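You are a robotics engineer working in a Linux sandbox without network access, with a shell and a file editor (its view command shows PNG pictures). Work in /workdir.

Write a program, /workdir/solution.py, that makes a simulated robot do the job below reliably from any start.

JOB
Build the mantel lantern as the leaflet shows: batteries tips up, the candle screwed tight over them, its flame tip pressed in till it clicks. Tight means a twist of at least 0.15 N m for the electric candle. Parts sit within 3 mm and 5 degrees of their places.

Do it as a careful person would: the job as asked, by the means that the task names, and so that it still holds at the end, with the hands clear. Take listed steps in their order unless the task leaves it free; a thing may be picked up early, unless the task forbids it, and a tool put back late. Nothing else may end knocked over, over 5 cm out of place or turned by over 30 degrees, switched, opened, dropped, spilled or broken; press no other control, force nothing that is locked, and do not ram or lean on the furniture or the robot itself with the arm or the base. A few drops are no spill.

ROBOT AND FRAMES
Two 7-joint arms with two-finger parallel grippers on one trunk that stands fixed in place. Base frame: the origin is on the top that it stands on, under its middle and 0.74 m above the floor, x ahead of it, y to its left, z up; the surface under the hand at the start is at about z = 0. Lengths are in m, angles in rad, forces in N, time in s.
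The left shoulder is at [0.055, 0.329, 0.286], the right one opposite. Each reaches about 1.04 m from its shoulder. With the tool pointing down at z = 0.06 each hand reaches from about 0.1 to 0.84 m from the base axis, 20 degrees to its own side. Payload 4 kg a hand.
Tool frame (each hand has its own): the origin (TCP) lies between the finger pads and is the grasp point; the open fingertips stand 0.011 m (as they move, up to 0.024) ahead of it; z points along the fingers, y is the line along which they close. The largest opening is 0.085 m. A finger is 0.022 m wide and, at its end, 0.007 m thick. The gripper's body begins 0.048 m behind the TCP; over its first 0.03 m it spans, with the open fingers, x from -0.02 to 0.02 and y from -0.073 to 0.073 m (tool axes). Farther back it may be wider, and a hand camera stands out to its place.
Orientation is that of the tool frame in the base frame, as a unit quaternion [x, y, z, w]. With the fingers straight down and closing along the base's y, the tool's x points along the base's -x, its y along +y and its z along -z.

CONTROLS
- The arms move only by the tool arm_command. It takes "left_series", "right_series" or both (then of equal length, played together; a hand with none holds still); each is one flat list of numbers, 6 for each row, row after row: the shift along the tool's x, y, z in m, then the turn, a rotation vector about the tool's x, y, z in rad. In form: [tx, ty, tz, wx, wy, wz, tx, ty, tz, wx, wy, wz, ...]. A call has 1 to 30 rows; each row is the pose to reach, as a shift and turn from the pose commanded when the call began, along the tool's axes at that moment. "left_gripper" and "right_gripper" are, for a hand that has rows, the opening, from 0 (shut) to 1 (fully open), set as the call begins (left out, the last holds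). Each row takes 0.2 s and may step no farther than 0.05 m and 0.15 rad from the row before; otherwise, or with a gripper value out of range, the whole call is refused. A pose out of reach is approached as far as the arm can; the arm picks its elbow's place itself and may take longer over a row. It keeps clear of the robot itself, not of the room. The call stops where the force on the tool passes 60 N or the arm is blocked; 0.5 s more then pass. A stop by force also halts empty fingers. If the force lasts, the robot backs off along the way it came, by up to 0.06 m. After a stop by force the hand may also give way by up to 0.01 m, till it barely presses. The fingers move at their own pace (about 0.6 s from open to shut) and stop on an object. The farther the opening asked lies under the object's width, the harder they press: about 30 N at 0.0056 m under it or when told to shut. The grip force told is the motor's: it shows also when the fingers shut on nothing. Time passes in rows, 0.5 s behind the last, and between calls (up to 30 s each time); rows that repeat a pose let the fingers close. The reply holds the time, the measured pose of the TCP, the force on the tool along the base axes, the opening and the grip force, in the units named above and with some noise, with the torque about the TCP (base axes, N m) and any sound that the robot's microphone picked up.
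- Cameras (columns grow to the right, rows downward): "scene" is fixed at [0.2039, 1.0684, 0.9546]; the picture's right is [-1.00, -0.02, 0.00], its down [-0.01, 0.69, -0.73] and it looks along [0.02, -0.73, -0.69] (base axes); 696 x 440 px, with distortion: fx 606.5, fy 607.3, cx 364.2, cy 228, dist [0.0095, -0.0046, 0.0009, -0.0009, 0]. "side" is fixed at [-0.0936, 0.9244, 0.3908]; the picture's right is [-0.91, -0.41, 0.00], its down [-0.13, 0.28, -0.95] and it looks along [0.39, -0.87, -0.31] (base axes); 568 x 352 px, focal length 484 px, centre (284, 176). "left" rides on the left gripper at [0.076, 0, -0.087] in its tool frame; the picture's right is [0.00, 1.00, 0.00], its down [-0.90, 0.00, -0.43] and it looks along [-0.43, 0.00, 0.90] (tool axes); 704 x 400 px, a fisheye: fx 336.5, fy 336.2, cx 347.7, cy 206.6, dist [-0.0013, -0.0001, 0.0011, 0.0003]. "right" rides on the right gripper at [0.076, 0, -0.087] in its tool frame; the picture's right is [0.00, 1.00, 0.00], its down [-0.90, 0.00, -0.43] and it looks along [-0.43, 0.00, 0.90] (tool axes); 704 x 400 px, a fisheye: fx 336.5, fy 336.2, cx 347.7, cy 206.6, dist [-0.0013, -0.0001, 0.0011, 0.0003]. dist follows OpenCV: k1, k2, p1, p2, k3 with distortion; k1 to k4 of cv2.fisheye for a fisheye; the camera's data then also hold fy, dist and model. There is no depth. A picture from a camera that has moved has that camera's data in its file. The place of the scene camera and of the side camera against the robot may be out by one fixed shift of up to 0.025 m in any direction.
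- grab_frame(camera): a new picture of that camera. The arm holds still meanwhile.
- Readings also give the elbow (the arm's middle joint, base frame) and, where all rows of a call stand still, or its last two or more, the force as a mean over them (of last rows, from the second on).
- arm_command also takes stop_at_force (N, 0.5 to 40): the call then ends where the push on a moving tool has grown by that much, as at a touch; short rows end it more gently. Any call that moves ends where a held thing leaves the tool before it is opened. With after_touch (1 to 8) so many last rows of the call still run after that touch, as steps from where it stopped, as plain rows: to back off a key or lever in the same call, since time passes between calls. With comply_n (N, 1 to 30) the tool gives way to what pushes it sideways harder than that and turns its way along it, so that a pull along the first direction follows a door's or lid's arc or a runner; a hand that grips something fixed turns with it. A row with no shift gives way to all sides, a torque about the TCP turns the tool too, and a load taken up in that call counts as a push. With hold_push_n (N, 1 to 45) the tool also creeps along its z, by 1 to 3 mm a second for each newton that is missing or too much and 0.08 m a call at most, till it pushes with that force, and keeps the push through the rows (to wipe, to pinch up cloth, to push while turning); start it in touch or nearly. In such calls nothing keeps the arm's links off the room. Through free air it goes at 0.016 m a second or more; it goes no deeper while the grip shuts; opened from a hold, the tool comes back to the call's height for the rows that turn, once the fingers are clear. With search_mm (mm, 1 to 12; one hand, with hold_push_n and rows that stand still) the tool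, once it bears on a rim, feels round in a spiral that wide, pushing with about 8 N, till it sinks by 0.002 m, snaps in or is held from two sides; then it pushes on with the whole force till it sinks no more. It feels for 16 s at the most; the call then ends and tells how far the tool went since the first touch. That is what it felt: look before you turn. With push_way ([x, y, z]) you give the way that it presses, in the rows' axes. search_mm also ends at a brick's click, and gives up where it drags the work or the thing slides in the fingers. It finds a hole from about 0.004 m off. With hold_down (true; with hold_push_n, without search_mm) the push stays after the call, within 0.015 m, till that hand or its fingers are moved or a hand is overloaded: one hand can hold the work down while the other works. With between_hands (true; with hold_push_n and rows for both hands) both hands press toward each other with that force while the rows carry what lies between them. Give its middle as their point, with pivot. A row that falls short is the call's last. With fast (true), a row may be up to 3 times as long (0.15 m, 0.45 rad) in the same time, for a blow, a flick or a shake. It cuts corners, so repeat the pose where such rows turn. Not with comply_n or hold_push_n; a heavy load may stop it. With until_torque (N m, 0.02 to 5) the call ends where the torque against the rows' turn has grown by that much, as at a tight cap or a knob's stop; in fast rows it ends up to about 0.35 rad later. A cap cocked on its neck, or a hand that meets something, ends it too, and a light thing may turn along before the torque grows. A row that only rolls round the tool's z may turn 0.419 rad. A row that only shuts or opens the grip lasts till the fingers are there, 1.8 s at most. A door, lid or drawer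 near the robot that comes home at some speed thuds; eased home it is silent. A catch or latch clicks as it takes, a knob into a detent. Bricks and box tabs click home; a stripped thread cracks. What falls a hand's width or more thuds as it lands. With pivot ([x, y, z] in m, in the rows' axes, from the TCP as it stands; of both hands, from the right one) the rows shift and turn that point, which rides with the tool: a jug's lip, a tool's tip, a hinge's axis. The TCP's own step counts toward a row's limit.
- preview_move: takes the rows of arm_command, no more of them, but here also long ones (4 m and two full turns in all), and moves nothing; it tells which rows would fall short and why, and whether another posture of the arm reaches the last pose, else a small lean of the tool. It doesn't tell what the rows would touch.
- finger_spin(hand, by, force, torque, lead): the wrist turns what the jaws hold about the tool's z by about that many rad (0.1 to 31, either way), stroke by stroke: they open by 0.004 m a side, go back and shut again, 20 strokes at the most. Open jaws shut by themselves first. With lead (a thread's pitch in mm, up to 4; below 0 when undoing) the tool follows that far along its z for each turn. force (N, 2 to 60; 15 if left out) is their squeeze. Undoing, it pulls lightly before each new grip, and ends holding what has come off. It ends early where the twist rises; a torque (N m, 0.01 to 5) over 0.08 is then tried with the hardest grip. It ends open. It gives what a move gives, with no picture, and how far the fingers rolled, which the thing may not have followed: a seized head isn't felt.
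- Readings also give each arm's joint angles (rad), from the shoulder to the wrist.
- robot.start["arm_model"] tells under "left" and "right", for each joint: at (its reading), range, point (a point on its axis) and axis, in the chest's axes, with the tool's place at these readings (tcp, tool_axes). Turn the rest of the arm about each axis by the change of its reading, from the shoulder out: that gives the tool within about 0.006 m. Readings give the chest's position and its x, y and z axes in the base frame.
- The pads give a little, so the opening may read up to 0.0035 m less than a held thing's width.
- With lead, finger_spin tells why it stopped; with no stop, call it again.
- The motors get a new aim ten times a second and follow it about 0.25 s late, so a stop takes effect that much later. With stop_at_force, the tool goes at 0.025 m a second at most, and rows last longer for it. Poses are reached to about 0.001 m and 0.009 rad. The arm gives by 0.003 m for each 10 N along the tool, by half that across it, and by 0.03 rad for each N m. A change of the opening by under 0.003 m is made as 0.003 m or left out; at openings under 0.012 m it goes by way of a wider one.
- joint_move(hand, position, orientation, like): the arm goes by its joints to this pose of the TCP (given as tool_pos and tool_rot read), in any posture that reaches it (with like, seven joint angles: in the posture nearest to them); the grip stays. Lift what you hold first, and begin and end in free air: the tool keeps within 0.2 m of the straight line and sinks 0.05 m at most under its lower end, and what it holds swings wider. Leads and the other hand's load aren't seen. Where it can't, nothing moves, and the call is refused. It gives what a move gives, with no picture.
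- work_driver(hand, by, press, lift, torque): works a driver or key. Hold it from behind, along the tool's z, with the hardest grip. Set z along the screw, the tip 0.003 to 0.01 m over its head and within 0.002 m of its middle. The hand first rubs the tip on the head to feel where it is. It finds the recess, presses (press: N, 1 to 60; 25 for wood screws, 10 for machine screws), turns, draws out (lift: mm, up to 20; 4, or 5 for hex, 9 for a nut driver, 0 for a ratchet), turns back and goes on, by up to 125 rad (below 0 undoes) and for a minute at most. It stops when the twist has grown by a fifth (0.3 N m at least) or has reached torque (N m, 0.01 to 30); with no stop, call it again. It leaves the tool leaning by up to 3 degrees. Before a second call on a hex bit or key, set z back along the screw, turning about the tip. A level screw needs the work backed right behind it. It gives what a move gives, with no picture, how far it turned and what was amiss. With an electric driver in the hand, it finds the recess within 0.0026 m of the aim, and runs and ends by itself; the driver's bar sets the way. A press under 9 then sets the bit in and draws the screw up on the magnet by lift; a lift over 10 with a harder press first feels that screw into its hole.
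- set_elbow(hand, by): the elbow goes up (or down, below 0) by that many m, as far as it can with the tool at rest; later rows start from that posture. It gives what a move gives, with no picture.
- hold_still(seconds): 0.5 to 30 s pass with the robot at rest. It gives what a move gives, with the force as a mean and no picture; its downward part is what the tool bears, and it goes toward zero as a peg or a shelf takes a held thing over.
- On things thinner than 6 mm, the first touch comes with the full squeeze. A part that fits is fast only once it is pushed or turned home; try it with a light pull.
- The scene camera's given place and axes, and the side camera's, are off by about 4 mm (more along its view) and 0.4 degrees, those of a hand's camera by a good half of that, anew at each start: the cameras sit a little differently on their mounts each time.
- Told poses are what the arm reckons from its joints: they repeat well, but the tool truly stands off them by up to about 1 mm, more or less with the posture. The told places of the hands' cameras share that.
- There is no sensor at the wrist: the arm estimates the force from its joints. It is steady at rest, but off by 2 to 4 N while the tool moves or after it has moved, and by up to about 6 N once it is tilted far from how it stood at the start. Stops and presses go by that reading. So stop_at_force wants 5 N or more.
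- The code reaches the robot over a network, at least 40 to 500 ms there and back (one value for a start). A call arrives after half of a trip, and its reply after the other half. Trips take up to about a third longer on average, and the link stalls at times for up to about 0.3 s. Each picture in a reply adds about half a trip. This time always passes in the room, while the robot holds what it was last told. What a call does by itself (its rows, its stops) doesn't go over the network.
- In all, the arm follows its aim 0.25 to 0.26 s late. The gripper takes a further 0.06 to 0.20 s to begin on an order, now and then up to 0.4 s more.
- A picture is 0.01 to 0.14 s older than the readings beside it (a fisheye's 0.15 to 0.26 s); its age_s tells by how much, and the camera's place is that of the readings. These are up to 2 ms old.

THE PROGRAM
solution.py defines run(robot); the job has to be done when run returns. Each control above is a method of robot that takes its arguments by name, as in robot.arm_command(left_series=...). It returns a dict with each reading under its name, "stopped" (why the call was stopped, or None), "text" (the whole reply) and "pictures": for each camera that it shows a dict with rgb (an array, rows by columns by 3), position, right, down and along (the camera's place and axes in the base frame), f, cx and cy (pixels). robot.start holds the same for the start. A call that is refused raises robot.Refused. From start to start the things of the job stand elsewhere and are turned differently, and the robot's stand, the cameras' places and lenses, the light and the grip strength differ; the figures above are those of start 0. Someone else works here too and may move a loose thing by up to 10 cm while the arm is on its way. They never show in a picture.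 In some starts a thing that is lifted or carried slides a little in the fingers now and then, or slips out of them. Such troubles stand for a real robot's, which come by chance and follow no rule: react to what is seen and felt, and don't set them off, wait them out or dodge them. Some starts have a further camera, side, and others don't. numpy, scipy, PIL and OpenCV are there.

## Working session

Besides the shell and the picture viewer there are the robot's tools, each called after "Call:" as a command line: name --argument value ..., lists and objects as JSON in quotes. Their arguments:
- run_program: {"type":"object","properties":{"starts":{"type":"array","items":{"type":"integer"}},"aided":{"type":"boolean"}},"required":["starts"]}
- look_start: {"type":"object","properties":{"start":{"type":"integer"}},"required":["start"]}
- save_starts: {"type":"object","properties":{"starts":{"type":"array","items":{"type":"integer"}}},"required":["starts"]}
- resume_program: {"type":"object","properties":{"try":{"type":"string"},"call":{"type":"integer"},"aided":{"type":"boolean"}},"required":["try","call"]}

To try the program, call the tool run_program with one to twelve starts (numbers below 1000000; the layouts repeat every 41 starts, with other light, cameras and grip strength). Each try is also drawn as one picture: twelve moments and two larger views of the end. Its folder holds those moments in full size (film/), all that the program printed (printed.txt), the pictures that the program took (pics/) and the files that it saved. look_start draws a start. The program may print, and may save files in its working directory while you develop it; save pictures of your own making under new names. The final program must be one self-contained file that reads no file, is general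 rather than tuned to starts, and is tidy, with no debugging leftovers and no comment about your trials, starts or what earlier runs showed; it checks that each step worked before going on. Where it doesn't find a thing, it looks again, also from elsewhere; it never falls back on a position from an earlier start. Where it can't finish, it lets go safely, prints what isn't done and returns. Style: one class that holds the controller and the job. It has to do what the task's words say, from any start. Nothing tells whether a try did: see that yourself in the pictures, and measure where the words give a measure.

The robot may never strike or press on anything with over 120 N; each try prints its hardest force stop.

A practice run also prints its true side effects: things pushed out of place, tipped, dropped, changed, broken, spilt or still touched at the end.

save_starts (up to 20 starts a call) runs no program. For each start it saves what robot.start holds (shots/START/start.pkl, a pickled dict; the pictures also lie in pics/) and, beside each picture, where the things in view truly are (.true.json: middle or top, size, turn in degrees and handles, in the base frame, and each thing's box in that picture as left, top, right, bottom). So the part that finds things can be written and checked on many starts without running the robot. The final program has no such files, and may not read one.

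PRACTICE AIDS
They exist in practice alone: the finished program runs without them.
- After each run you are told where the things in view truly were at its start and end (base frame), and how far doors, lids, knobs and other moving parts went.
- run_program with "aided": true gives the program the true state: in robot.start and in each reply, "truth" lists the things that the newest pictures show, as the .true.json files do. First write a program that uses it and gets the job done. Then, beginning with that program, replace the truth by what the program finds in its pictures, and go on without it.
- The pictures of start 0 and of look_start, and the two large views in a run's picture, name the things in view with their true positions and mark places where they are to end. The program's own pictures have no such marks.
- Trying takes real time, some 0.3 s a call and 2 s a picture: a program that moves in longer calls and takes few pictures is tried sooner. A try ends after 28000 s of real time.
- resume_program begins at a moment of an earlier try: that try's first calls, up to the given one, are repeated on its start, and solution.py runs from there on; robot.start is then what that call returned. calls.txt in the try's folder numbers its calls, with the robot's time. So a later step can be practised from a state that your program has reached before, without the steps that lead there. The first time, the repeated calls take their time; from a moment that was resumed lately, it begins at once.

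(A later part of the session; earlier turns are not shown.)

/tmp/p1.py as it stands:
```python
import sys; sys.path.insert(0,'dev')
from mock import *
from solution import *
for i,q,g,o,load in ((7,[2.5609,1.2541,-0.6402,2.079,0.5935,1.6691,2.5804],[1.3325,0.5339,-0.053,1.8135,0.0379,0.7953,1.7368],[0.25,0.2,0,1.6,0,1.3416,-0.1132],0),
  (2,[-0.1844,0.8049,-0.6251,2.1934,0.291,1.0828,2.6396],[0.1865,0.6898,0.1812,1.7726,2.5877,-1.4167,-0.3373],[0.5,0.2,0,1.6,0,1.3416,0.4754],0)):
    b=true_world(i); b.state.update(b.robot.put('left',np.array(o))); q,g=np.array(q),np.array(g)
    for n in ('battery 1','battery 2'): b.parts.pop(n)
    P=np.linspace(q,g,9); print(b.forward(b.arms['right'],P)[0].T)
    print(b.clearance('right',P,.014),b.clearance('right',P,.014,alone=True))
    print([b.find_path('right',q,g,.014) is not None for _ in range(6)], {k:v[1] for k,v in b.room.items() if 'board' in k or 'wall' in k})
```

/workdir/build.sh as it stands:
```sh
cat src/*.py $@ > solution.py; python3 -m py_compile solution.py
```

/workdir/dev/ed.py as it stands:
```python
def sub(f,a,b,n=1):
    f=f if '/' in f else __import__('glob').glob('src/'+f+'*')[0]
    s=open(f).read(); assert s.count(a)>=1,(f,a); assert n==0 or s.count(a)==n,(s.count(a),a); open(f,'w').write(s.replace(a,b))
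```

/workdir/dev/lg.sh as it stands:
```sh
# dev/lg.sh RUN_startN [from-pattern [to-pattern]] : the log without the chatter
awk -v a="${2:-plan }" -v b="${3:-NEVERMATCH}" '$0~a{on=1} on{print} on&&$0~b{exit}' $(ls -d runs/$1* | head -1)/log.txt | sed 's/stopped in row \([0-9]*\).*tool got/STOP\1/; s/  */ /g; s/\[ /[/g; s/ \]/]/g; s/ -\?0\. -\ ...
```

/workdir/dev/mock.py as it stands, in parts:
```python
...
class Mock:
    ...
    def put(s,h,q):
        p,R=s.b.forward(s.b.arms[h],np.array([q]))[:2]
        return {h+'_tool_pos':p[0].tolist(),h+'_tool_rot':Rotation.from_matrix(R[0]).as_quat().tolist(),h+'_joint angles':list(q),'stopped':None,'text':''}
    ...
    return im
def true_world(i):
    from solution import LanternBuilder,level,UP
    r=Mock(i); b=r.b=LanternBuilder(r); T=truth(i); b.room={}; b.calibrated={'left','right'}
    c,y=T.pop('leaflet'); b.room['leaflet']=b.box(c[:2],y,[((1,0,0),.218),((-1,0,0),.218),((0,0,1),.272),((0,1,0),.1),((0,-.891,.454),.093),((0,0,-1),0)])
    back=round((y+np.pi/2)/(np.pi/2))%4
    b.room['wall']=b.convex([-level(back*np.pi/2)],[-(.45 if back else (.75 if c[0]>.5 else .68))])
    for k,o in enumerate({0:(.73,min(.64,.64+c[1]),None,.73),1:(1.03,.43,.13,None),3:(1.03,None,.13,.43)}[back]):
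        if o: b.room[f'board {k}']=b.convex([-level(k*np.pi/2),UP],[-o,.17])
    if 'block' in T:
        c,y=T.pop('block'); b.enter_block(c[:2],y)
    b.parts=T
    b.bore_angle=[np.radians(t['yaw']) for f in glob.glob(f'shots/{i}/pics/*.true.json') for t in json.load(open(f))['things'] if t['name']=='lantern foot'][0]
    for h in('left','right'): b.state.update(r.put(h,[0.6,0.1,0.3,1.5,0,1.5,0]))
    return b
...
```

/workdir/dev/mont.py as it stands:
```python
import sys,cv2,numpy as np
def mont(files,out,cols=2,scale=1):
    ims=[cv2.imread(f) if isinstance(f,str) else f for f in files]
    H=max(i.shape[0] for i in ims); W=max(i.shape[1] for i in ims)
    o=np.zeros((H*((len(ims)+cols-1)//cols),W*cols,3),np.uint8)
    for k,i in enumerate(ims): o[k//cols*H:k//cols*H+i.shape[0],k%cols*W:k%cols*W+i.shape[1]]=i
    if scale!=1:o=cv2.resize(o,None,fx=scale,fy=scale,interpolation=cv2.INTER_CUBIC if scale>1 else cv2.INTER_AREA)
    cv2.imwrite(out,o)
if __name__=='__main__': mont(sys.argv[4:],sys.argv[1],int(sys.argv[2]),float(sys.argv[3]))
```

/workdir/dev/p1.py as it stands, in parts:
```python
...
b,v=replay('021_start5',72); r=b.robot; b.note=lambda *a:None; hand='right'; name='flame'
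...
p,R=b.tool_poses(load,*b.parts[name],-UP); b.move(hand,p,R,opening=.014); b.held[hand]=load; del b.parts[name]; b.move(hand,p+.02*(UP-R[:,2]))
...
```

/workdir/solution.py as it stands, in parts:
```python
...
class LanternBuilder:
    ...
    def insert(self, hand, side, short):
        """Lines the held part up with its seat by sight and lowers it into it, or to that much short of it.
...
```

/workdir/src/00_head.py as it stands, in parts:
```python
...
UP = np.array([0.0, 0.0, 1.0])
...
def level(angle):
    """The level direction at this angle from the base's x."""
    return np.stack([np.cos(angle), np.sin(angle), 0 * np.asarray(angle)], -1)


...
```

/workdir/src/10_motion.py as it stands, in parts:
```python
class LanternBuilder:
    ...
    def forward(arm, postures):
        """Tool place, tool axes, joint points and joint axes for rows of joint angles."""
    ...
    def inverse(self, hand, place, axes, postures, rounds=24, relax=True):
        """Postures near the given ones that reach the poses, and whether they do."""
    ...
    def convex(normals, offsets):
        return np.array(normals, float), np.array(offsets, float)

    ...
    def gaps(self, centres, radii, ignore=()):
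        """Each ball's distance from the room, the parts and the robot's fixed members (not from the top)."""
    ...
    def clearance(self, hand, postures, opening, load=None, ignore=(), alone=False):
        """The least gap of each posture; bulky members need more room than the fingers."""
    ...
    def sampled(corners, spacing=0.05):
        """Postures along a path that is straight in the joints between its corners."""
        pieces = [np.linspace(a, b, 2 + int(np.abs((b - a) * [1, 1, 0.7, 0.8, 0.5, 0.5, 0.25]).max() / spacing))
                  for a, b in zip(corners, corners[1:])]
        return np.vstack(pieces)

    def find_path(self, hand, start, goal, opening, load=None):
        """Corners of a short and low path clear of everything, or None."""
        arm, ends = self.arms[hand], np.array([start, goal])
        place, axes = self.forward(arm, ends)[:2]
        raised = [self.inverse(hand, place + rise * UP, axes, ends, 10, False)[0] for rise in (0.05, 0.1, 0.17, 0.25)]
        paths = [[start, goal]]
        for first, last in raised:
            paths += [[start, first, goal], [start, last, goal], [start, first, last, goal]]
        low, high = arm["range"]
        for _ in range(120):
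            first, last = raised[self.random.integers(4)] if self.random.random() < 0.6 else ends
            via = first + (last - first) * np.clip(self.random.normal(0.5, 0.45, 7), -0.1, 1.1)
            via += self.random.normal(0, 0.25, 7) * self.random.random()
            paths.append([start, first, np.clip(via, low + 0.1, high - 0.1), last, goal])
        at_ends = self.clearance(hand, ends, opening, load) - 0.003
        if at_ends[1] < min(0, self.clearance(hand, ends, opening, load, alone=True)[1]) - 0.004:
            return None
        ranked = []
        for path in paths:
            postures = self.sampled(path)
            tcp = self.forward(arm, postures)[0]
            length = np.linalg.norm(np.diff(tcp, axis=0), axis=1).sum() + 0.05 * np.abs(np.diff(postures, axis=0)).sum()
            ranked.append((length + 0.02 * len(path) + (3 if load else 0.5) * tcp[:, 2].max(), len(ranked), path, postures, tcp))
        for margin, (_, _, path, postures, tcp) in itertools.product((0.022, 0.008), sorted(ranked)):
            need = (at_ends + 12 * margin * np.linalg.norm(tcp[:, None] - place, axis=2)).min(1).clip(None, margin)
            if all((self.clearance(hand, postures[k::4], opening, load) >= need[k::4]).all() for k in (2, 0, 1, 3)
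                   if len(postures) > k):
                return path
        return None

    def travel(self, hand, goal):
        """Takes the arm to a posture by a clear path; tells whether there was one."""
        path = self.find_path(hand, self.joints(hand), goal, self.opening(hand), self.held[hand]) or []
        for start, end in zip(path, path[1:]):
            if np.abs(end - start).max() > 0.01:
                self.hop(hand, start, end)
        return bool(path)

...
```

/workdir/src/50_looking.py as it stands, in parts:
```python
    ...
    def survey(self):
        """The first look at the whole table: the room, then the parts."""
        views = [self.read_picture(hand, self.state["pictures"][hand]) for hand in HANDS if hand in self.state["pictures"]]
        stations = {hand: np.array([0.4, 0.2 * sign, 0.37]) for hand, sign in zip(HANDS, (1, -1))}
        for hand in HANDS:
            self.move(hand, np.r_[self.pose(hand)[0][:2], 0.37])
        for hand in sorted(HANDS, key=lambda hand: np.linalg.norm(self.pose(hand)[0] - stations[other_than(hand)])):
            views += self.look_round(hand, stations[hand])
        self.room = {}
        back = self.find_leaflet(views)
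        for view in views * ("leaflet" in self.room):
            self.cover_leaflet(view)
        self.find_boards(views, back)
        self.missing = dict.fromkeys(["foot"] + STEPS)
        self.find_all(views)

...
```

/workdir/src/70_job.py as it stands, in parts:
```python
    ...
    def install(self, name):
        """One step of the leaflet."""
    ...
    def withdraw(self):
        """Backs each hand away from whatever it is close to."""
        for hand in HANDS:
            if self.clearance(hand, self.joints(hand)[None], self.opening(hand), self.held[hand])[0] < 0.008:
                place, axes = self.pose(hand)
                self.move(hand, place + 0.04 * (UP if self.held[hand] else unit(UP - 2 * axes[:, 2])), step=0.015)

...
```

```bash
cd /workdir && cat > /tmp/e4.py <<'EOF'
s=open('src/10_motion.py').read()
a=s.index('    def find_path('); b=s.index('    def travel(')
s=s[:a]+'''    def trial_paths(self, hand, start, goal):
        """Corners of paths to try: straight, over raised ends, and by way of chance postures and places."""
        arm, ends = self.arms[hand], np.array([start, goal])
        (low, high), (place, axes) = arm["range"], self.forward(arm, ends)[:2]
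        raised = [self.inverse(hand, place + rise * UP, axes, ends, 10, False)[0] for rise in (0.05, 0.1, 0.17, 0.25)]
        paths = [[start, goal]]
        for first, last in raised:
            paths += [[start, first, goal], [start, last, goal], [start, first, last, goal]]
        shares = self.random.random((50, 1))
        seeds = start + shares * (goal - start)
        aims = place[0] + shares * (place[1] - place[0]) + self.random.uniform((-0.05, -0.15, 0), (0.3, 0.15, 0.25), (50, 3))
        vias = self.inverse(hand, aims, self.forward(arm, seeds)[1], seeds, 12)[0]
        for k in range(150):
            first, last = raised[self.random.integers(4)] if self.random.random() < 0.6 else ends
            via = first + (last - first) * np.clip(self.random.normal(0.5, 0.45, 7), -0.1, 1.1)
            via = vias[k] if k < len(vias) else via + self.random.normal(0, 0.25, 7) * self.random.random()
            paths.append([start, first, np.clip(via, low + 0.1, high - 0.1), last, goal])
        return paths

    def find_path(self, hand, start, goal, opening, load=None):
        """Corners of a short and low path clear of everything, or None."""
        arm, ends = self.arms[hand], np.array([start, goal])
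        at_ends, place = self.clearance(hand, ends, opening, load) - 0.003, self.forward(arm, ends)[0]
        if at_ends[1] < min(0, self.clearance(hand, ends, opening, load, alone=True)[1]) - 0.004:
            return None
        for margin in (0.022, 0.015, 0.008, 0.008):
            ranked = []
            for path in self.trial_paths(hand, start, goal):
                postures = self.sampled(path)
                tcp = self.forward(arm, postures)[0]
                length = np.linalg.norm(np.diff(tcp, axis=0), axis=1).sum() + 0.05 * np.abs(np.diff(postures, axis=0)).sum()
                ranked.append((length + 0.02 * len(path) + (3 if load else 0.5) * tcp[:, 2].max(), path, postures, tcp))
            for _, path, postures, tcp in sorted(ranked, key=lambda item: item[0]):
                need = (at_ends + 12 * margin * np.linalg.norm(tcp[:, None] - place, axis=2)).min(1).clip(None, margin)
                if all((self.clearance(hand, postures[k::4], opening, load) >= need[k::4]).all()
                       for k in (2, 0, 1, 3) if len(postures) > k):
                    return path
        return None

'''+s[b:]
open('src/10_motion.py','w').write(s)
EOF
python3 /tmp/e4.py && ./build.sh && python3 /tmp/p1.py 2>&1 | grep "True\|False" | cut -c1-60
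cat > dev/t10.py <<'EOF'
# dry run of one step with a battery / flame lying at random far or awkward places
import sys; sys.argv,args=sys.argv[:1],sys.argv[1:]
exec(open('dev/t9.py').read())
rng=np.random.default_rng(int(args[0]))
for k in range(int(args[1])):
    i=int(rng.integers(30)); b=true_world(i); b.o=''; b.w={}; b.bores_known=True; t=time.time()
    n='battery 1'; old=max((b.parts[m][0] for m in ('battery 1','battery 2')),key=lambda p:abs(np.hypot(*p[:2])-.42))
    if np.allclose(old,b.parts['battery 2'][0]): b.parts['battery 2']=b.parts['battery 1']
    b.parts.pop(n)
    while True:
        a=level(rng.uniform(0,6.3)); p=old*[1,1,0]+.025*a*rng.uniform(0,1)+[0,0,.0068]
        if b.gaps(p+np.linspace(0,.05,5)[:,None]*a,.007).min()>0: break
    b.parts[n]=p,a
    for k in range(2):
        try: b.install(n); break
        except Setback as e: b.o+=f' !!{e}!!'; b.withdraw(); b.restless=.3
    print(i,np.round(p[:2]+.025*a[:2],2),round(np.degrees(np.arctan2(a[1],a[0]))),b.o,'t%.0f'%(time.time()-t),flush=True)
EOF
(for s in 1 2; do OMP_NUM_THREADS=1 timeout 500 python3 dev/t10.py $s 16 2>&1 | tail -16 | cut -c1-170 & done; wait)
```

```text
[True, False, False, False, False, False] {'wall': array([-0
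[True, True, True, True, True, True] {'wall': array([-0.75])
14 [0.64 0.14] -17  ba:l80/4.6 w2 t3
15 [0.38 0.02] -18  ba:r86/4.8 w2 t4
26 [ 0.53 -0.06] -61  ba:r74/4.3 w2 t3
12 [ 0.13 -0.13] -162  ba:l74/4.6 w2 t3
25 [ 0.38 -0.07] -75  ba:r74/4.5 w2 t4
22 [ 0.1  -0.05] 164  ba:- ba:- ba:l135/7.9 PUT5.8 ba:l74/4.7 w2 t8
11 [ 0.74 -0.03] 73  ba:- ba:- ba:r120/7.9 PUT6.1 ba:l74/4.3 w2 t12
12 [ 0.16 -0.15] -89  ba:l86/6.4 w2 t3
14 [0.66 0.15] -6  ba:l86/7.0 w2 t3
14 [0.61 0.18] 100  ba:l74/4.3 w2 t3
9 [0.05 0.07] -174  ba:- ba:- ba:- !!the battery 1 cannot be taken!! ba:- ba:- ba:- !!the battery 1 cannot be taken!! t8
29 [ 0.52 -0.07] -135  ba:l86/5.2 w2 t3
10 [0.16 0.04] -29  ba:l74/5.3 w2 t3
18 [0.5  0.07] -169  ba:l74/4.4 w2 t3
11 [ 0.7 -0.1] -129  ba:r80/7.2 w3 t2
1 [ 0.8  -0.11] -146  ba:r74/4.4 w2 t2
25 [0.36 0.  ] 108  ba:- ba:- ba:- !!the battery 1 cannot be taken!! ba:- ba:- ba:- !!the battery 1 cannot be taken!! t9
7 [0.18 0.12] 33  ba:- ba:- ba:r60/8.5 PUT5.5 ba:r74/4.3 w2 t12
24 [0.18 0.01] 68  ba:r74/4.3 w2 t3
21 [ 0.7 -0. ] -11  ba:- ba:- ba:l180/7.8 PUT5.2 ba:l74/4.2 w2 t16
11 [ 0.74 -0.03] 68  ba:- ba:- ba:r120/7.9 PUT6.1 ba:l74/4.3 w2 t12
11 [ 0.68 -0.06] -176  ba:l74/4.4 w2 t3
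26 [0.49 0.02] 115  ba:- ba:- ba:l180/7.6 PUT5.0 ba:l74/4.3 w2 t18
23 [ 0.1  -0.02] 170  ba:- ba:- ba:r135/7.2 PUT5.2 ba:r74/4.2 w2 t8
21 [ 0.69 -0.02] -41  ba:- ba:- ba:r180/7.6 PUT5.2 ba:r74/4.3 w2 t17
3 [ 0.68 -0.14] -53  ba:r86/6.5 w2 t3
13 [ 0.31 -0.06] -49  ba:l74/4.4 w2 t4
12 [ 0.19 -0.14] -38  ba:l74/5.3 w2 t3
2 [0.07 0.01] 122  ba:- ba:- ba:- !!the battery 1 cannot be taken!! ba:- ba:- ba:- !!the battery 1 cannot be taken!! t9
24 [0.17 0.01] 78  ba:r74/4.3 w2 t4
15 [ 0.39 -0.  ] -36  ba:r86/7.3 w2 t3
1 [ 0.79 -0.06] 139  ba:l74/4.8 w2 t2
```

```bash
cd /workdir && cat > /tmp/p2.py <<'EOF'
import sys; sys.path.insert(0,'dev')
from mock import *
from solution import *
i,q,g,o=7,[2.5609,1.2541,-0.6402,2.079,0.5935,1.6691,2.5804],[1.3325,0.5339,-0.053,1.8135,0.0379,0.7953,1.7368],[0.25,0.2,0,1.6,0,1.3416,-0.1132]
b=true_world(i); b.state.update(b.robot.put('left',np.array(o))); q,g=np.array(q),np.array(g)
print({k:np.round(v[0],2) for k,v in b.parts.items()})
for n in ('battery 1','battery 2'): b.parts.pop(n)
p,R,pts,_=b.forward(b.arms['right'],q[None]); print(p,R[0][:,2],R[0][:,0],pts[0][[3,5]])
Q=q[None]
for k in range(1,9):
    Q2=b.inverse('right',p+[.03*k,0,0],R,Q,10,False); Q=Q2[0]; print(Q[0],Q2[1],b.clearance('right',Q,.014),b.clearance('right',np.linspace(Q[0],g,20),.014).min().round(3),b.clearance('right',np.linspace(Q[0],q,20),.014).min().round(3))
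EOF
python3 /tmp/p2.py 2>&1 | tail -20 | cut -c1-300
```

```text
{'battery 1': array([ 0.1 , -0.14,  0.  ]), 'battery 2': array([0.15, 0.1 , 0.  ]), 'candle': array([ 0.11, -0.05,  0.02]), 'flame': array([0.2 , 0.19, 0.01]), 'chimney': array([ 0.31, -0.44,  0.  ]), 'foot': array([ 0.28, -0.14,  0.  ]), 'roof': array([ 0.14, -0.22,  0.  ])}
[[-0.0022 -0.2111  0.1197]] [ 0.9544  0.2557 -0.1543] [0.1491 0.04   0.988 ] [[-0.27   -0.1059  0.4207]
 [-0.2976 -0.2902  0.1674]]
[ 2.5447  1.261  -0.6276  2.1716  0.6141  1.5923  2.535 ] [ True] [0.0243] -0.099 0.024
[ 2.5314  1.2751 -0.6103  2.2618  0.6426  1.5125  2.4842] [ True] [0.005] -0.103 0.005
[ 2.5215  1.2979 -0.587   2.3499  0.6814  1.429   2.4258] [ True] [-0.0107] -0.106 -0.011
[ 2.5156  1.3316 -0.5557  2.4361  0.734   1.3408  2.3564] [ True] [-0.0232] -0.108 -0.023
[ 2.5109  1.3785 -0.517   2.4707  0.8057  1.2521  2.2706] [False] [-0.027] -0.111 -0.027
[ 2.502   1.4338 -0.4694  2.4707  0.9     1.1731  2.1722] [False] [-0.0271] -0.115 -0.027
[ 2.4879  1.4969 -0.4078  2.4707  1.0217  1.1059  2.0593] [False] [-0.0225] -0.194 -0.022
[ 2.4656  1.5693 -0.328   2.4707  1.1768  1.0556  1.9277] [False] [-0.0421] -0.286 -0.042
```

```bash
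cd /workdir && python3 - <<'EOF'
import sys; sys.path.insert(0,'dev')
from ed import sub
sub('50','''        self.room = {}
''','''        self.room = {"behind": self.convex([level(0.0)], [-0.24])}       # the arms stay out of what was not looked at
''')
s=open('dev/mock.py').read()
i=s.index('def true_world'); print(s[i:i+900])
EOF
./build.sh
```

```text
def true_world(i):
    from solution import LanternBuilder,level,UP
    r=Mock(i); b=r.b=LanternBuilder(r); T=truth(i); b.room={}; b.calibrated={'left','right'}
    c,y=T.pop('leaflet'); b.room['leaflet']=b.box(c[:2],y,[((1,0,0),.218),((-1,0,0),.218),((0,0,1),.272),((0,1,0),.1),((0,-.891,.454),.093),((0,0,-1),0)])
    back=round((y+np.pi/2)/(np.pi/2))%4
    b.room['wall']=b.convex([-level(back*np.pi/2)],[-(.45 if back else (.75 if c[0]>.5 else .68))])
    for k,o in enumerate({0:(.73,min(.64,.64+c[1]),None,.73),1:(1.03,.43,.13,None),3:(1.03,None,.13,.43)}[back]):
        if o: b.room[f'board {k}']=b.convex([-level(k*np.pi/2),UP],[-o,.17])
    if 'block' in T:
        c,y=T.pop('block'); b.enter_block(c[:2],y)
    b.parts=T
    b.bore_angle=[np.radians(t['yaw']) for f in glob.glob(f'shots/{i}/pics/*.true.json') for t in json.load(open(f))['things'] if t['name']=='lantern foot'][0]
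    for
```

```bash
cd /workdir && sed -i "s/T=truth(i); b.room={};/T=truth(i); b.room={'behind':b.convex([level(0.0)],[-0.24])};/" dev/mock.py && OMP_NUM_THREADS=1 timeout 300 python3 dev/t9.py 7 2 28 10 2>&1 | tail -4 | cut -c1-200
```

```text
7  ba:l0/2.5 w3 ba:r0/2.8 w3 ca:r55/1.0 w4 w4 fl:r74/3.4 w3 w4 ch:r-15/0.8 w3 ro:l0/2.4 w3 t23
2  ba:r30/3.2 w2 ba:r45/4.2 w2 ca:l55/1.1 w2 w3 fl:l80/3.6 w2 w4 ch:r0/0.3 w3 ro:r30/2.2 w2 t20
28  ba:r30/3.9 w2 ba:l0/4.0 w3 ca:r65/1.7 w3 w4 fl:l80/5.2 w2 w3 ch:r-15/2.0 w2 ro:r-15/2.1 w2 t19
10  ba:r0/2.2 w3 ba:r0/2.5 w2 ca:r55/1.5 w2 w4 fl:l80/3.8 w2 w2 ch:l0/0.5 w2 ro:r0/1.4 w3 t21
```

Call:
run_program --starts '[1,12,14,15,16,17,18,19]'

```text
start 1: the program ran to its end; ended at 698 s after 407 calls; force stops 0; side effects: none; picture: runs/024_start1/film.png
truly, at the start (base frame, m): lantern foot middle [0.429, 0.123, 0.025], turned 5.0 degrees; battery middle [0.67, 0.109, 0.007], turned -4.0 degrees; battery middle [0.826, -0.089, 0.025], turned -136.0 degrees; frosted glass chimney middle [0.347, -0.06, 0.068], turned 142.0 degrees; lantern roof middle [0.191, 0.138, 0.025], turned 22.0 degrees; electric candle middle [0.639, 0.218, 0.023], turned -163.0 degrees; flame tip middle [0.291, 0.14, 0.007], turned 132.0 degrees; leaflet middle [0.473, -0.287, 0.133], turned -180.0 degrees; parts block middle [0.638, 0.052, 0.009], turned 152.0 degrees
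truly, at the end (base frame, m): lantern foot middle [0.428, 0.123, 0.025], turned 0.0 degrees; battery middle [0.437, 0.123, 0.045], turned -143.0 degrees; battery middle [0.42, 0.123, 0.045], turned -148.0 degrees; frosted glass chimney middle [0.428, 0.124, 0.088], turned 164.0 degrees; lantern roof middle [0.429, 0.124, 0.171], turned -5.0 degrees; electric candle middle [0.428, 0.123, 0.058], turned -158.0 degrees; flame tip middle [0.428, 0.123, 0.107], turned -71.0 degrees; parts block middle [0.638, 0.052, 0.009], turned 152.0 degrees
Setback: the battery 1 slipped out of the fingers
The lantern is built.

start 12: the program ran to its end; ended at 630 s after 346 calls; force stops 0; side effects: none; picture: runs/024_start12/film.png
truly, at the start (base frame, m): lantern foot middle [0.291, -0.062, 0.025], turned 8.0 degrees; battery middle [0.155, -0.118, 0.025], turned 145.0 degrees; battery middle [0.163, 0.211, 0.025], turned -99.0 degrees; frosted glass chimney middle [0.284, -0.393, 0.068], turned 15.0 degrees; lantern roof middle [0.172, -0.22, 0.025], turned -126.0 degrees; electric candle middle [0.256, 0.346, 0.023], turned 89.0 degrees; flame tip middle [0.249, 0.051, 0.007], turned -162.0 degrees; parts block middle [0.279, 0.155, 0.009], turned -84.0 degrees; leaflet middle [0.553, -0.119, 0.133], turned -106.0 degrees
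truly, at the end (base frame, m): lantern foot middle [0.291, -0.062, 0.025], turned 5.0 degrees; battery middle [0.299, -0.061, 0.045], turned 160.0 degrees; frosted glass chimney middle [0.291, -0.062, 0.088], turned 75.0 degrees; lantern roof middle [0.291, -0.062, 0.171], turned -102.0 degrees; electric candle middle [0.291, -0.062, 0.058], turned 46.0 degrees; flame tip middle [0.291, -0.062, 0.107], turned 98.0 degrees; leaflet middle [0.553, -0.119, 0.133], turned -106.0 degrees; parts block middle [0.279, 0.155, 0.009], turned -84.0 degrees
The lantern is built.

start 14: the program ran to its end; ended at 651 s after 352 calls; force stops 0; side effects: none; picture: runs/024_start14/film.png
truly, at the start (base frame, m): lantern foot middle [0.459, 0.038, 0.025], turned -77.0 degrees; battery middle [0.614, 0.153, 0.025], turned 65.0 degrees; battery middle [0.366, 0.024, 0.025], turned -65.0 degrees; frosted glass chimney middle [0.165, 0.123, 0.068], turned -93.0 degrees; lantern roof middle [0.587, -0.104, 0.025], turned 103.0 degrees; electric candle middle [0.811, 0.028, 0.023], turned -95.0 degrees; flame tip middle [0.707, 0.129, 0.007], turned 116.0 degrees; leaflet middle [0.417, -0.266, 0.133], turned 179.0 degrees; parts block middle [0.635, 0.06, 0.009], turned 180.0 degrees
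truly, at the end (base frame, m): lantern foot middle [0.459, 0.038, 0.025], turned -79.0 degrees; battery middle [0.461, 0.03, 0.045], turned -57.0 degrees; battery middle [0.457, 0.046, 0.045], turned -55.0 degrees; frosted glass chimney middle [0.46, 0.038, 0.088], turned -128.0 degrees; lantern roof middle [0.46, 0.038, 0.171], turned 123.0 degrees; electric candle middle [0.459, 0.038, 0.058], turned 93.0 degrees; flame tip middle [0.459, 0.038, 0.107], turned 41.0 degrees; leaflet middle [0.417, -0.266, 0.133], turned 179.0 degrees; parts block middle [0.635, 0.06, 0.009], turned 180.0 degrees
The lantern is built.

start 15: the program ran to its end; ended at 627 s after 390 calls; force stops 0; side effects: none; picture: runs/024_start15/film.png
truly, at the start (base frame, m): lantern foot middle [0.501, -0.148, 0.025], turned 94.0 degrees; battery middle [0.348, 0.025, 0.025], turned 139.0 degrees; battery middle [0.443, 0.014, 0.025], turned 114.0 degrees; frosted glass chimney middle [0.745, -0.142, 0.068], turned 139.0 degrees; lantern roof middle [0.691, -0.016, 0.025], turned 4.0 degrees; electric candle middle [0.298, -0.185, 0.023], turned 117.0 degrees; flame tip middle [0.313, 0.023, 0.007], turned -139.0 degrees; leaflet middle [0.375, 0.21, 0.133], turned 6.0 degrees; parts block middle [0.265, -0.06, 0.009], turned 0.0 degrees
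truly, at the end (base frame, m): lantern foot middle [0.501, -0.148, 0.025], turned 91.0 degrees; battery middle [0.501, -0.139, 0.045], turned 124.0 degrees; battery middle [0.501, -0.156, 0.045], turned 95.0 degrees; frosted glass chimney middle [0.5, -0.148, 0.088], turned 147.0 degrees; lantern roof middle [0.5, -0.148, 0.171], turned -5.0 degrees; electric candle middle [0.501, -0.148, 0.058], turned -76.0 degrees; flame tip middle [0.501, -0.148, 0.107], turned 161.0 degrees; leaflet middle [0.375, 0.21, 0.133], turned 6.0 degrees; parts block middle [0.265, -0.06, 0.009], turned 0.0 degrees
Setback: the roof slipped out of the fingers
The lantern is built.

start 16: the program ran to its end; ended at 632 s after 390 calls; force stops 0; side effects: none; picture: runs/024_start16/film.png
truly, at the start (base frame, m): lantern foot middle [0.485, -0.031, 0.025], turned 3.0 degrees; battery middle [0.146, -0.091, 0.025], turned 171.0 degrees; battery middle [0.394, -0.119, 0.025], turned -138.0 degrees; frosted glass chimney middle [0.719, 0.081, 0.068], turned 117.0 degrees; lantern roof middle [0.627, -0.136, 0.025], turned -173.0 degrees; electric candle middle [0.287, 0.029, 0.023], turned -159.0 degrees; flame tip middle [0.156, -0.019, 0.007], turned -106.0 degrees; leaflet middle [0.521, 0.261, 0.133], turned -4.0 degrees; parts block middle [0.265, -0.06, 0.009], turned 0.0 degrees
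truly, at the end (base frame, m): lantern foot middle [0.485, -0.032, 0.025], turned 3.0 degrees; battery middle [0.476, -0.032, 0.045], turned -141.0 degrees; battery middle [0.494, -0.031, 0.045], turned -131.0 degrees; frosted glass chimney middle [0.485, -0.032, 0.088], turned 96.0 degrees; lantern roof middle [0.484, -0.032, 0.171], turned -152.0 degrees; electric candle middle [0.485, -0.032, 0.058], turned -161.0 degrees; flame tip middle [0.485, -0.032, 0.107], turned 111.0 degrees; leaflet middle [0.521, 0.261, 0.133], turned -4.0 degrees; parts block middle [0.265, -0.06, 0.009], turned 0.0 degrees
The lantern is built.

start 17: the program ran to its end; ended at 700 s after 380 calls; force stops 0; side effects: none; picture: runs/024_start17/film.png
truly, at the start (base frame, m): lantern foot middle [0.478, 0.019, 0.025], turned -105.0 degrees; battery middle [0.392, -0.21, 0.025], turned 107.0 degrees; battery middle [0.112, -0.043, 0.025], turned 21.0 degrees; frosted glass chimney middle [0.605, -0.02, 0.068], turned 28.0 degrees; lantern roof middle [0.68, -0.154, 0.025], turned -113.0 degrees; electric candle middle [0.29, 0.01, 0.023], turned 80.0 degrees; flame tip middle [0.324, -0.06, 0.007], turned -36.0 degrees; leaflet middle [0.524, 0.244, 0.133], turned 9.0 degrees; parts block middle [0.234, -0.054, 0.009], turned -5.0 degrees
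truly, at the end (base frame, m): lantern foot middle [0.478, 0.02, 0.025], turned -107.0 degrees; battery middle [0.481, 0.028, 0.045], turned 133.0 degrees; battery middle [0.476, 0.011, 0.045], turned 138.0 degrees; frosted glass chimney middle [0.477, 0.019, 0.088], turned 44.0 degrees; lantern roof middle [0.478, 0.019, 0.171], turned -105.0 degrees; electric candle middle [0.478, 0.02, 0.058], turned -125.0 degrees; flame tip middle [0.478, 0.02, 0.107], turned -174.0 degrees; parts block middle [0.205, -0.052, 0.009], turned -9.0 degrees; leaflet middle [0.524, 0.244, 0.133], turned 9.0 degrees
Setback: the roof slipped out of the fingers
The lantern is built.

start 18: the program ran to its end; ended at 695 s after 352 calls; force stops 0; side effects: none; picture: runs/024_start18/film.png
truly, at the start (base frame, m): lantern foot middle [0.41, -0.031, 0.025], turned -91.0 degrees; battery middle [0.535, 0.075, 0.025], turned 81.0 degrees; battery middle [0.521, 0.038, 0.025], turned -32.0 degrees; frosted glass chimney middle [0.235, 0.2, 0.068], turned 27.0 degrees; lantern roof middle [0.378, 0.084, 0.025], turned 176.0 degrees; electric candle middle [0.809, -0.016, 0.023], turned -3.0 degrees; flame tip middle [0.554, -0.017, 0.007], turned 85.0 degrees; leaflet middle [0.411, -0.261, 0.133], turned -171.0 degrees; parts block middle [0.635, 0.06, 0.009], turned 180.0 degrees
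truly, at the end (base frame, m): lantern foot middle [0.41, -0.031, 0.025], turned -94.0 degrees; battery middle [0.411, -0.022, 0.045], turned 70.0 degrees; battery middle [0.41, -0.039, 0.045], turned -120.0 degrees; frosted glass chimney middle [0.41, -0.031, 0.088], turned -1.0 degrees; lantern roof middle [0.411, -0.03, 0.171], turned 159.0 degrees; electric candle middle [0.41, -0.031, 0.058], turned 71.0 degrees; flame tip middle [0.41, -0.031, 0.107], turned -155.0 degrees; leaflet middle [0.411, -0.261, 0.133], turned -171.0 degrees; parts block middle [0.635, 0.06, 0.009], turned 180.0 degrees
The lantern is built.

start 19: the program ran to its end; ended at 596 s after 348 calls; force stops 0; side effects: none; picture: runs/024_start19/film.png
truly, at the start (base frame, m): lantern foot middle [0.311, -0.135, 0.025], turned -127.0 degrees; battery middle [0.246, 0.022, 0.025], turned 85.0 degrees; battery middle [0.169, 0.163, 0.025], turned -143.0 degrees; frosted glass chimney middle [0.387, -0.31, 0.068], turned -171.0 degrees; lantern roof middle [0.358, 0.141, 0.025], turned -5.0 degrees; electric candle middle [0.211, 0.354, 0.023], turned 146.0 degrees; flame tip middle [0.143, -0.148, 0.007], turned 117.0 degrees; leaflet middle [0.571, -0.154, 0.133], turned -84.0 degrees; parts block middle [0.24, 0.135, 0.009], turned -90.0 degrees
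truly, at the end (base frame, m): lantern foot middle [0.311, -0.135, 0.025], turned -129.0 degrees; battery middle [0.306, -0.141, 0.045], turned 51.0 degrees; battery middle [0.316, -0.128, 0.045], turned -177.0 degrees; frosted glass chimney middle [0.311, -0.134, 0.088], turned -132.0 degrees; lantern roof middle [0.311, -0.134, 0.171], turned -25.0 degrees; electric candle middle [0.311, -0.135, 0.058], turned 52.0 degrees; flame tip middle [0.311, -0.135, 0.107], turned 70.0 degrees; leaflet middle [0.571, -0.154, 0.133], turned -84.0 degrees; parts block middle [0.24, 0.135, 0.009], turned -90.0 degrees
The lantern is built.
```

```bash
cd /workdir && cp solution.py dev/good_024.py && sh dev/lg.sh 024_start12 "inspect battery 1" "measure candle" | grep "inspect\|measure candle\|^v.*register" | cut -c1-150 | tail -6; for d in runs/024*; do echo -n "$(basename $d) ref:$(grep -c refused $d/log.txt) low:$(grep -c '\] lower' $d/log.txt) press:$(grep -c '\] press' $d/log.txt) roof:"; grep "inspect roof" $d/log.txt | sed 's/\[ */[/g; s/  */ /g' | awk '{printf "%s ",$6}'; grep "lower roof 0.134" $d/log.txt | sed 's/  */ /g; s/stopped in.*tool got/STOP/' | cut -c20-130; done
```

```text
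v27 v28 [213] register foot left [-.0007 -.0019 -.0001] .6942 230
v29 v30 [223] register foot left [-.0006 -.0023 -.0001] .7057 224
v31 v32 [239] register foot left [-.0007 -.0022 -.] .6911 223
[239] inspect battery 2 [-.0003 . -.0006] [-.0018 .0002 1.] .7427 .7414
v35 v36 [287] register foot right [-.0004 .0013 .0002] .6092 225
[287] measure candle [.0001 .0001 .0021] [.8201 -.0022 -.5723] .6944 .7107 [.2903 -.0631 .] .6249
024_start1 ref:0 low:20 press:1 roof:-0.0016] 134 [0.4302 0.1259 0.1441] None [-1.7 -2.6 17. ]
024_start12 ref:0 low:18 press:2 roof:-0.0004] 134 [ 0.2905 -0.0641 0.1452] STOP [ 0.1 1.2 -1.7]
024_start14 ref:0 low:18 press:2 roof:-0.0005] 134 [0.4609 0.0409 0.1427] None [-3.6 -2.9 18.8]
024_start15 ref:2 low:18 press:2 roof:-0.0007] 134 [ 0.5014 -0.1468 0.1424] None [-5.9 -3.4 25.2]
024_start16 ref:1 low:20 press:2 roof:-0.0005] 134 [ 0.4887 -0.0335 0.1459] None [-3. -0.9 16.8]
024_start17 ref:0 low:18 press:2 roof:-0.0015] 134 [0.4793 0.0202 0.1439] None [-1.2 -2.5 22. ]
024_start18 ref:0 low:18 press:1 roof:-0.0013] 134 [ 0.4121 -0.0279 0.1402] None [-3.2 -2.3 17.3]
024_start19 ref:0 low:19 press:2 roof:-0.0018] 134 [ 0.3114 -0.1353 0.1437] STOP [-2.4 0. -1. ]
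```

```bash
cd /workdir && python3 dev/zv.py 300 4 0.06 0.12 024_start12:31,32,35,36 2>&1 | tail -2
```

```text
(no output)
```

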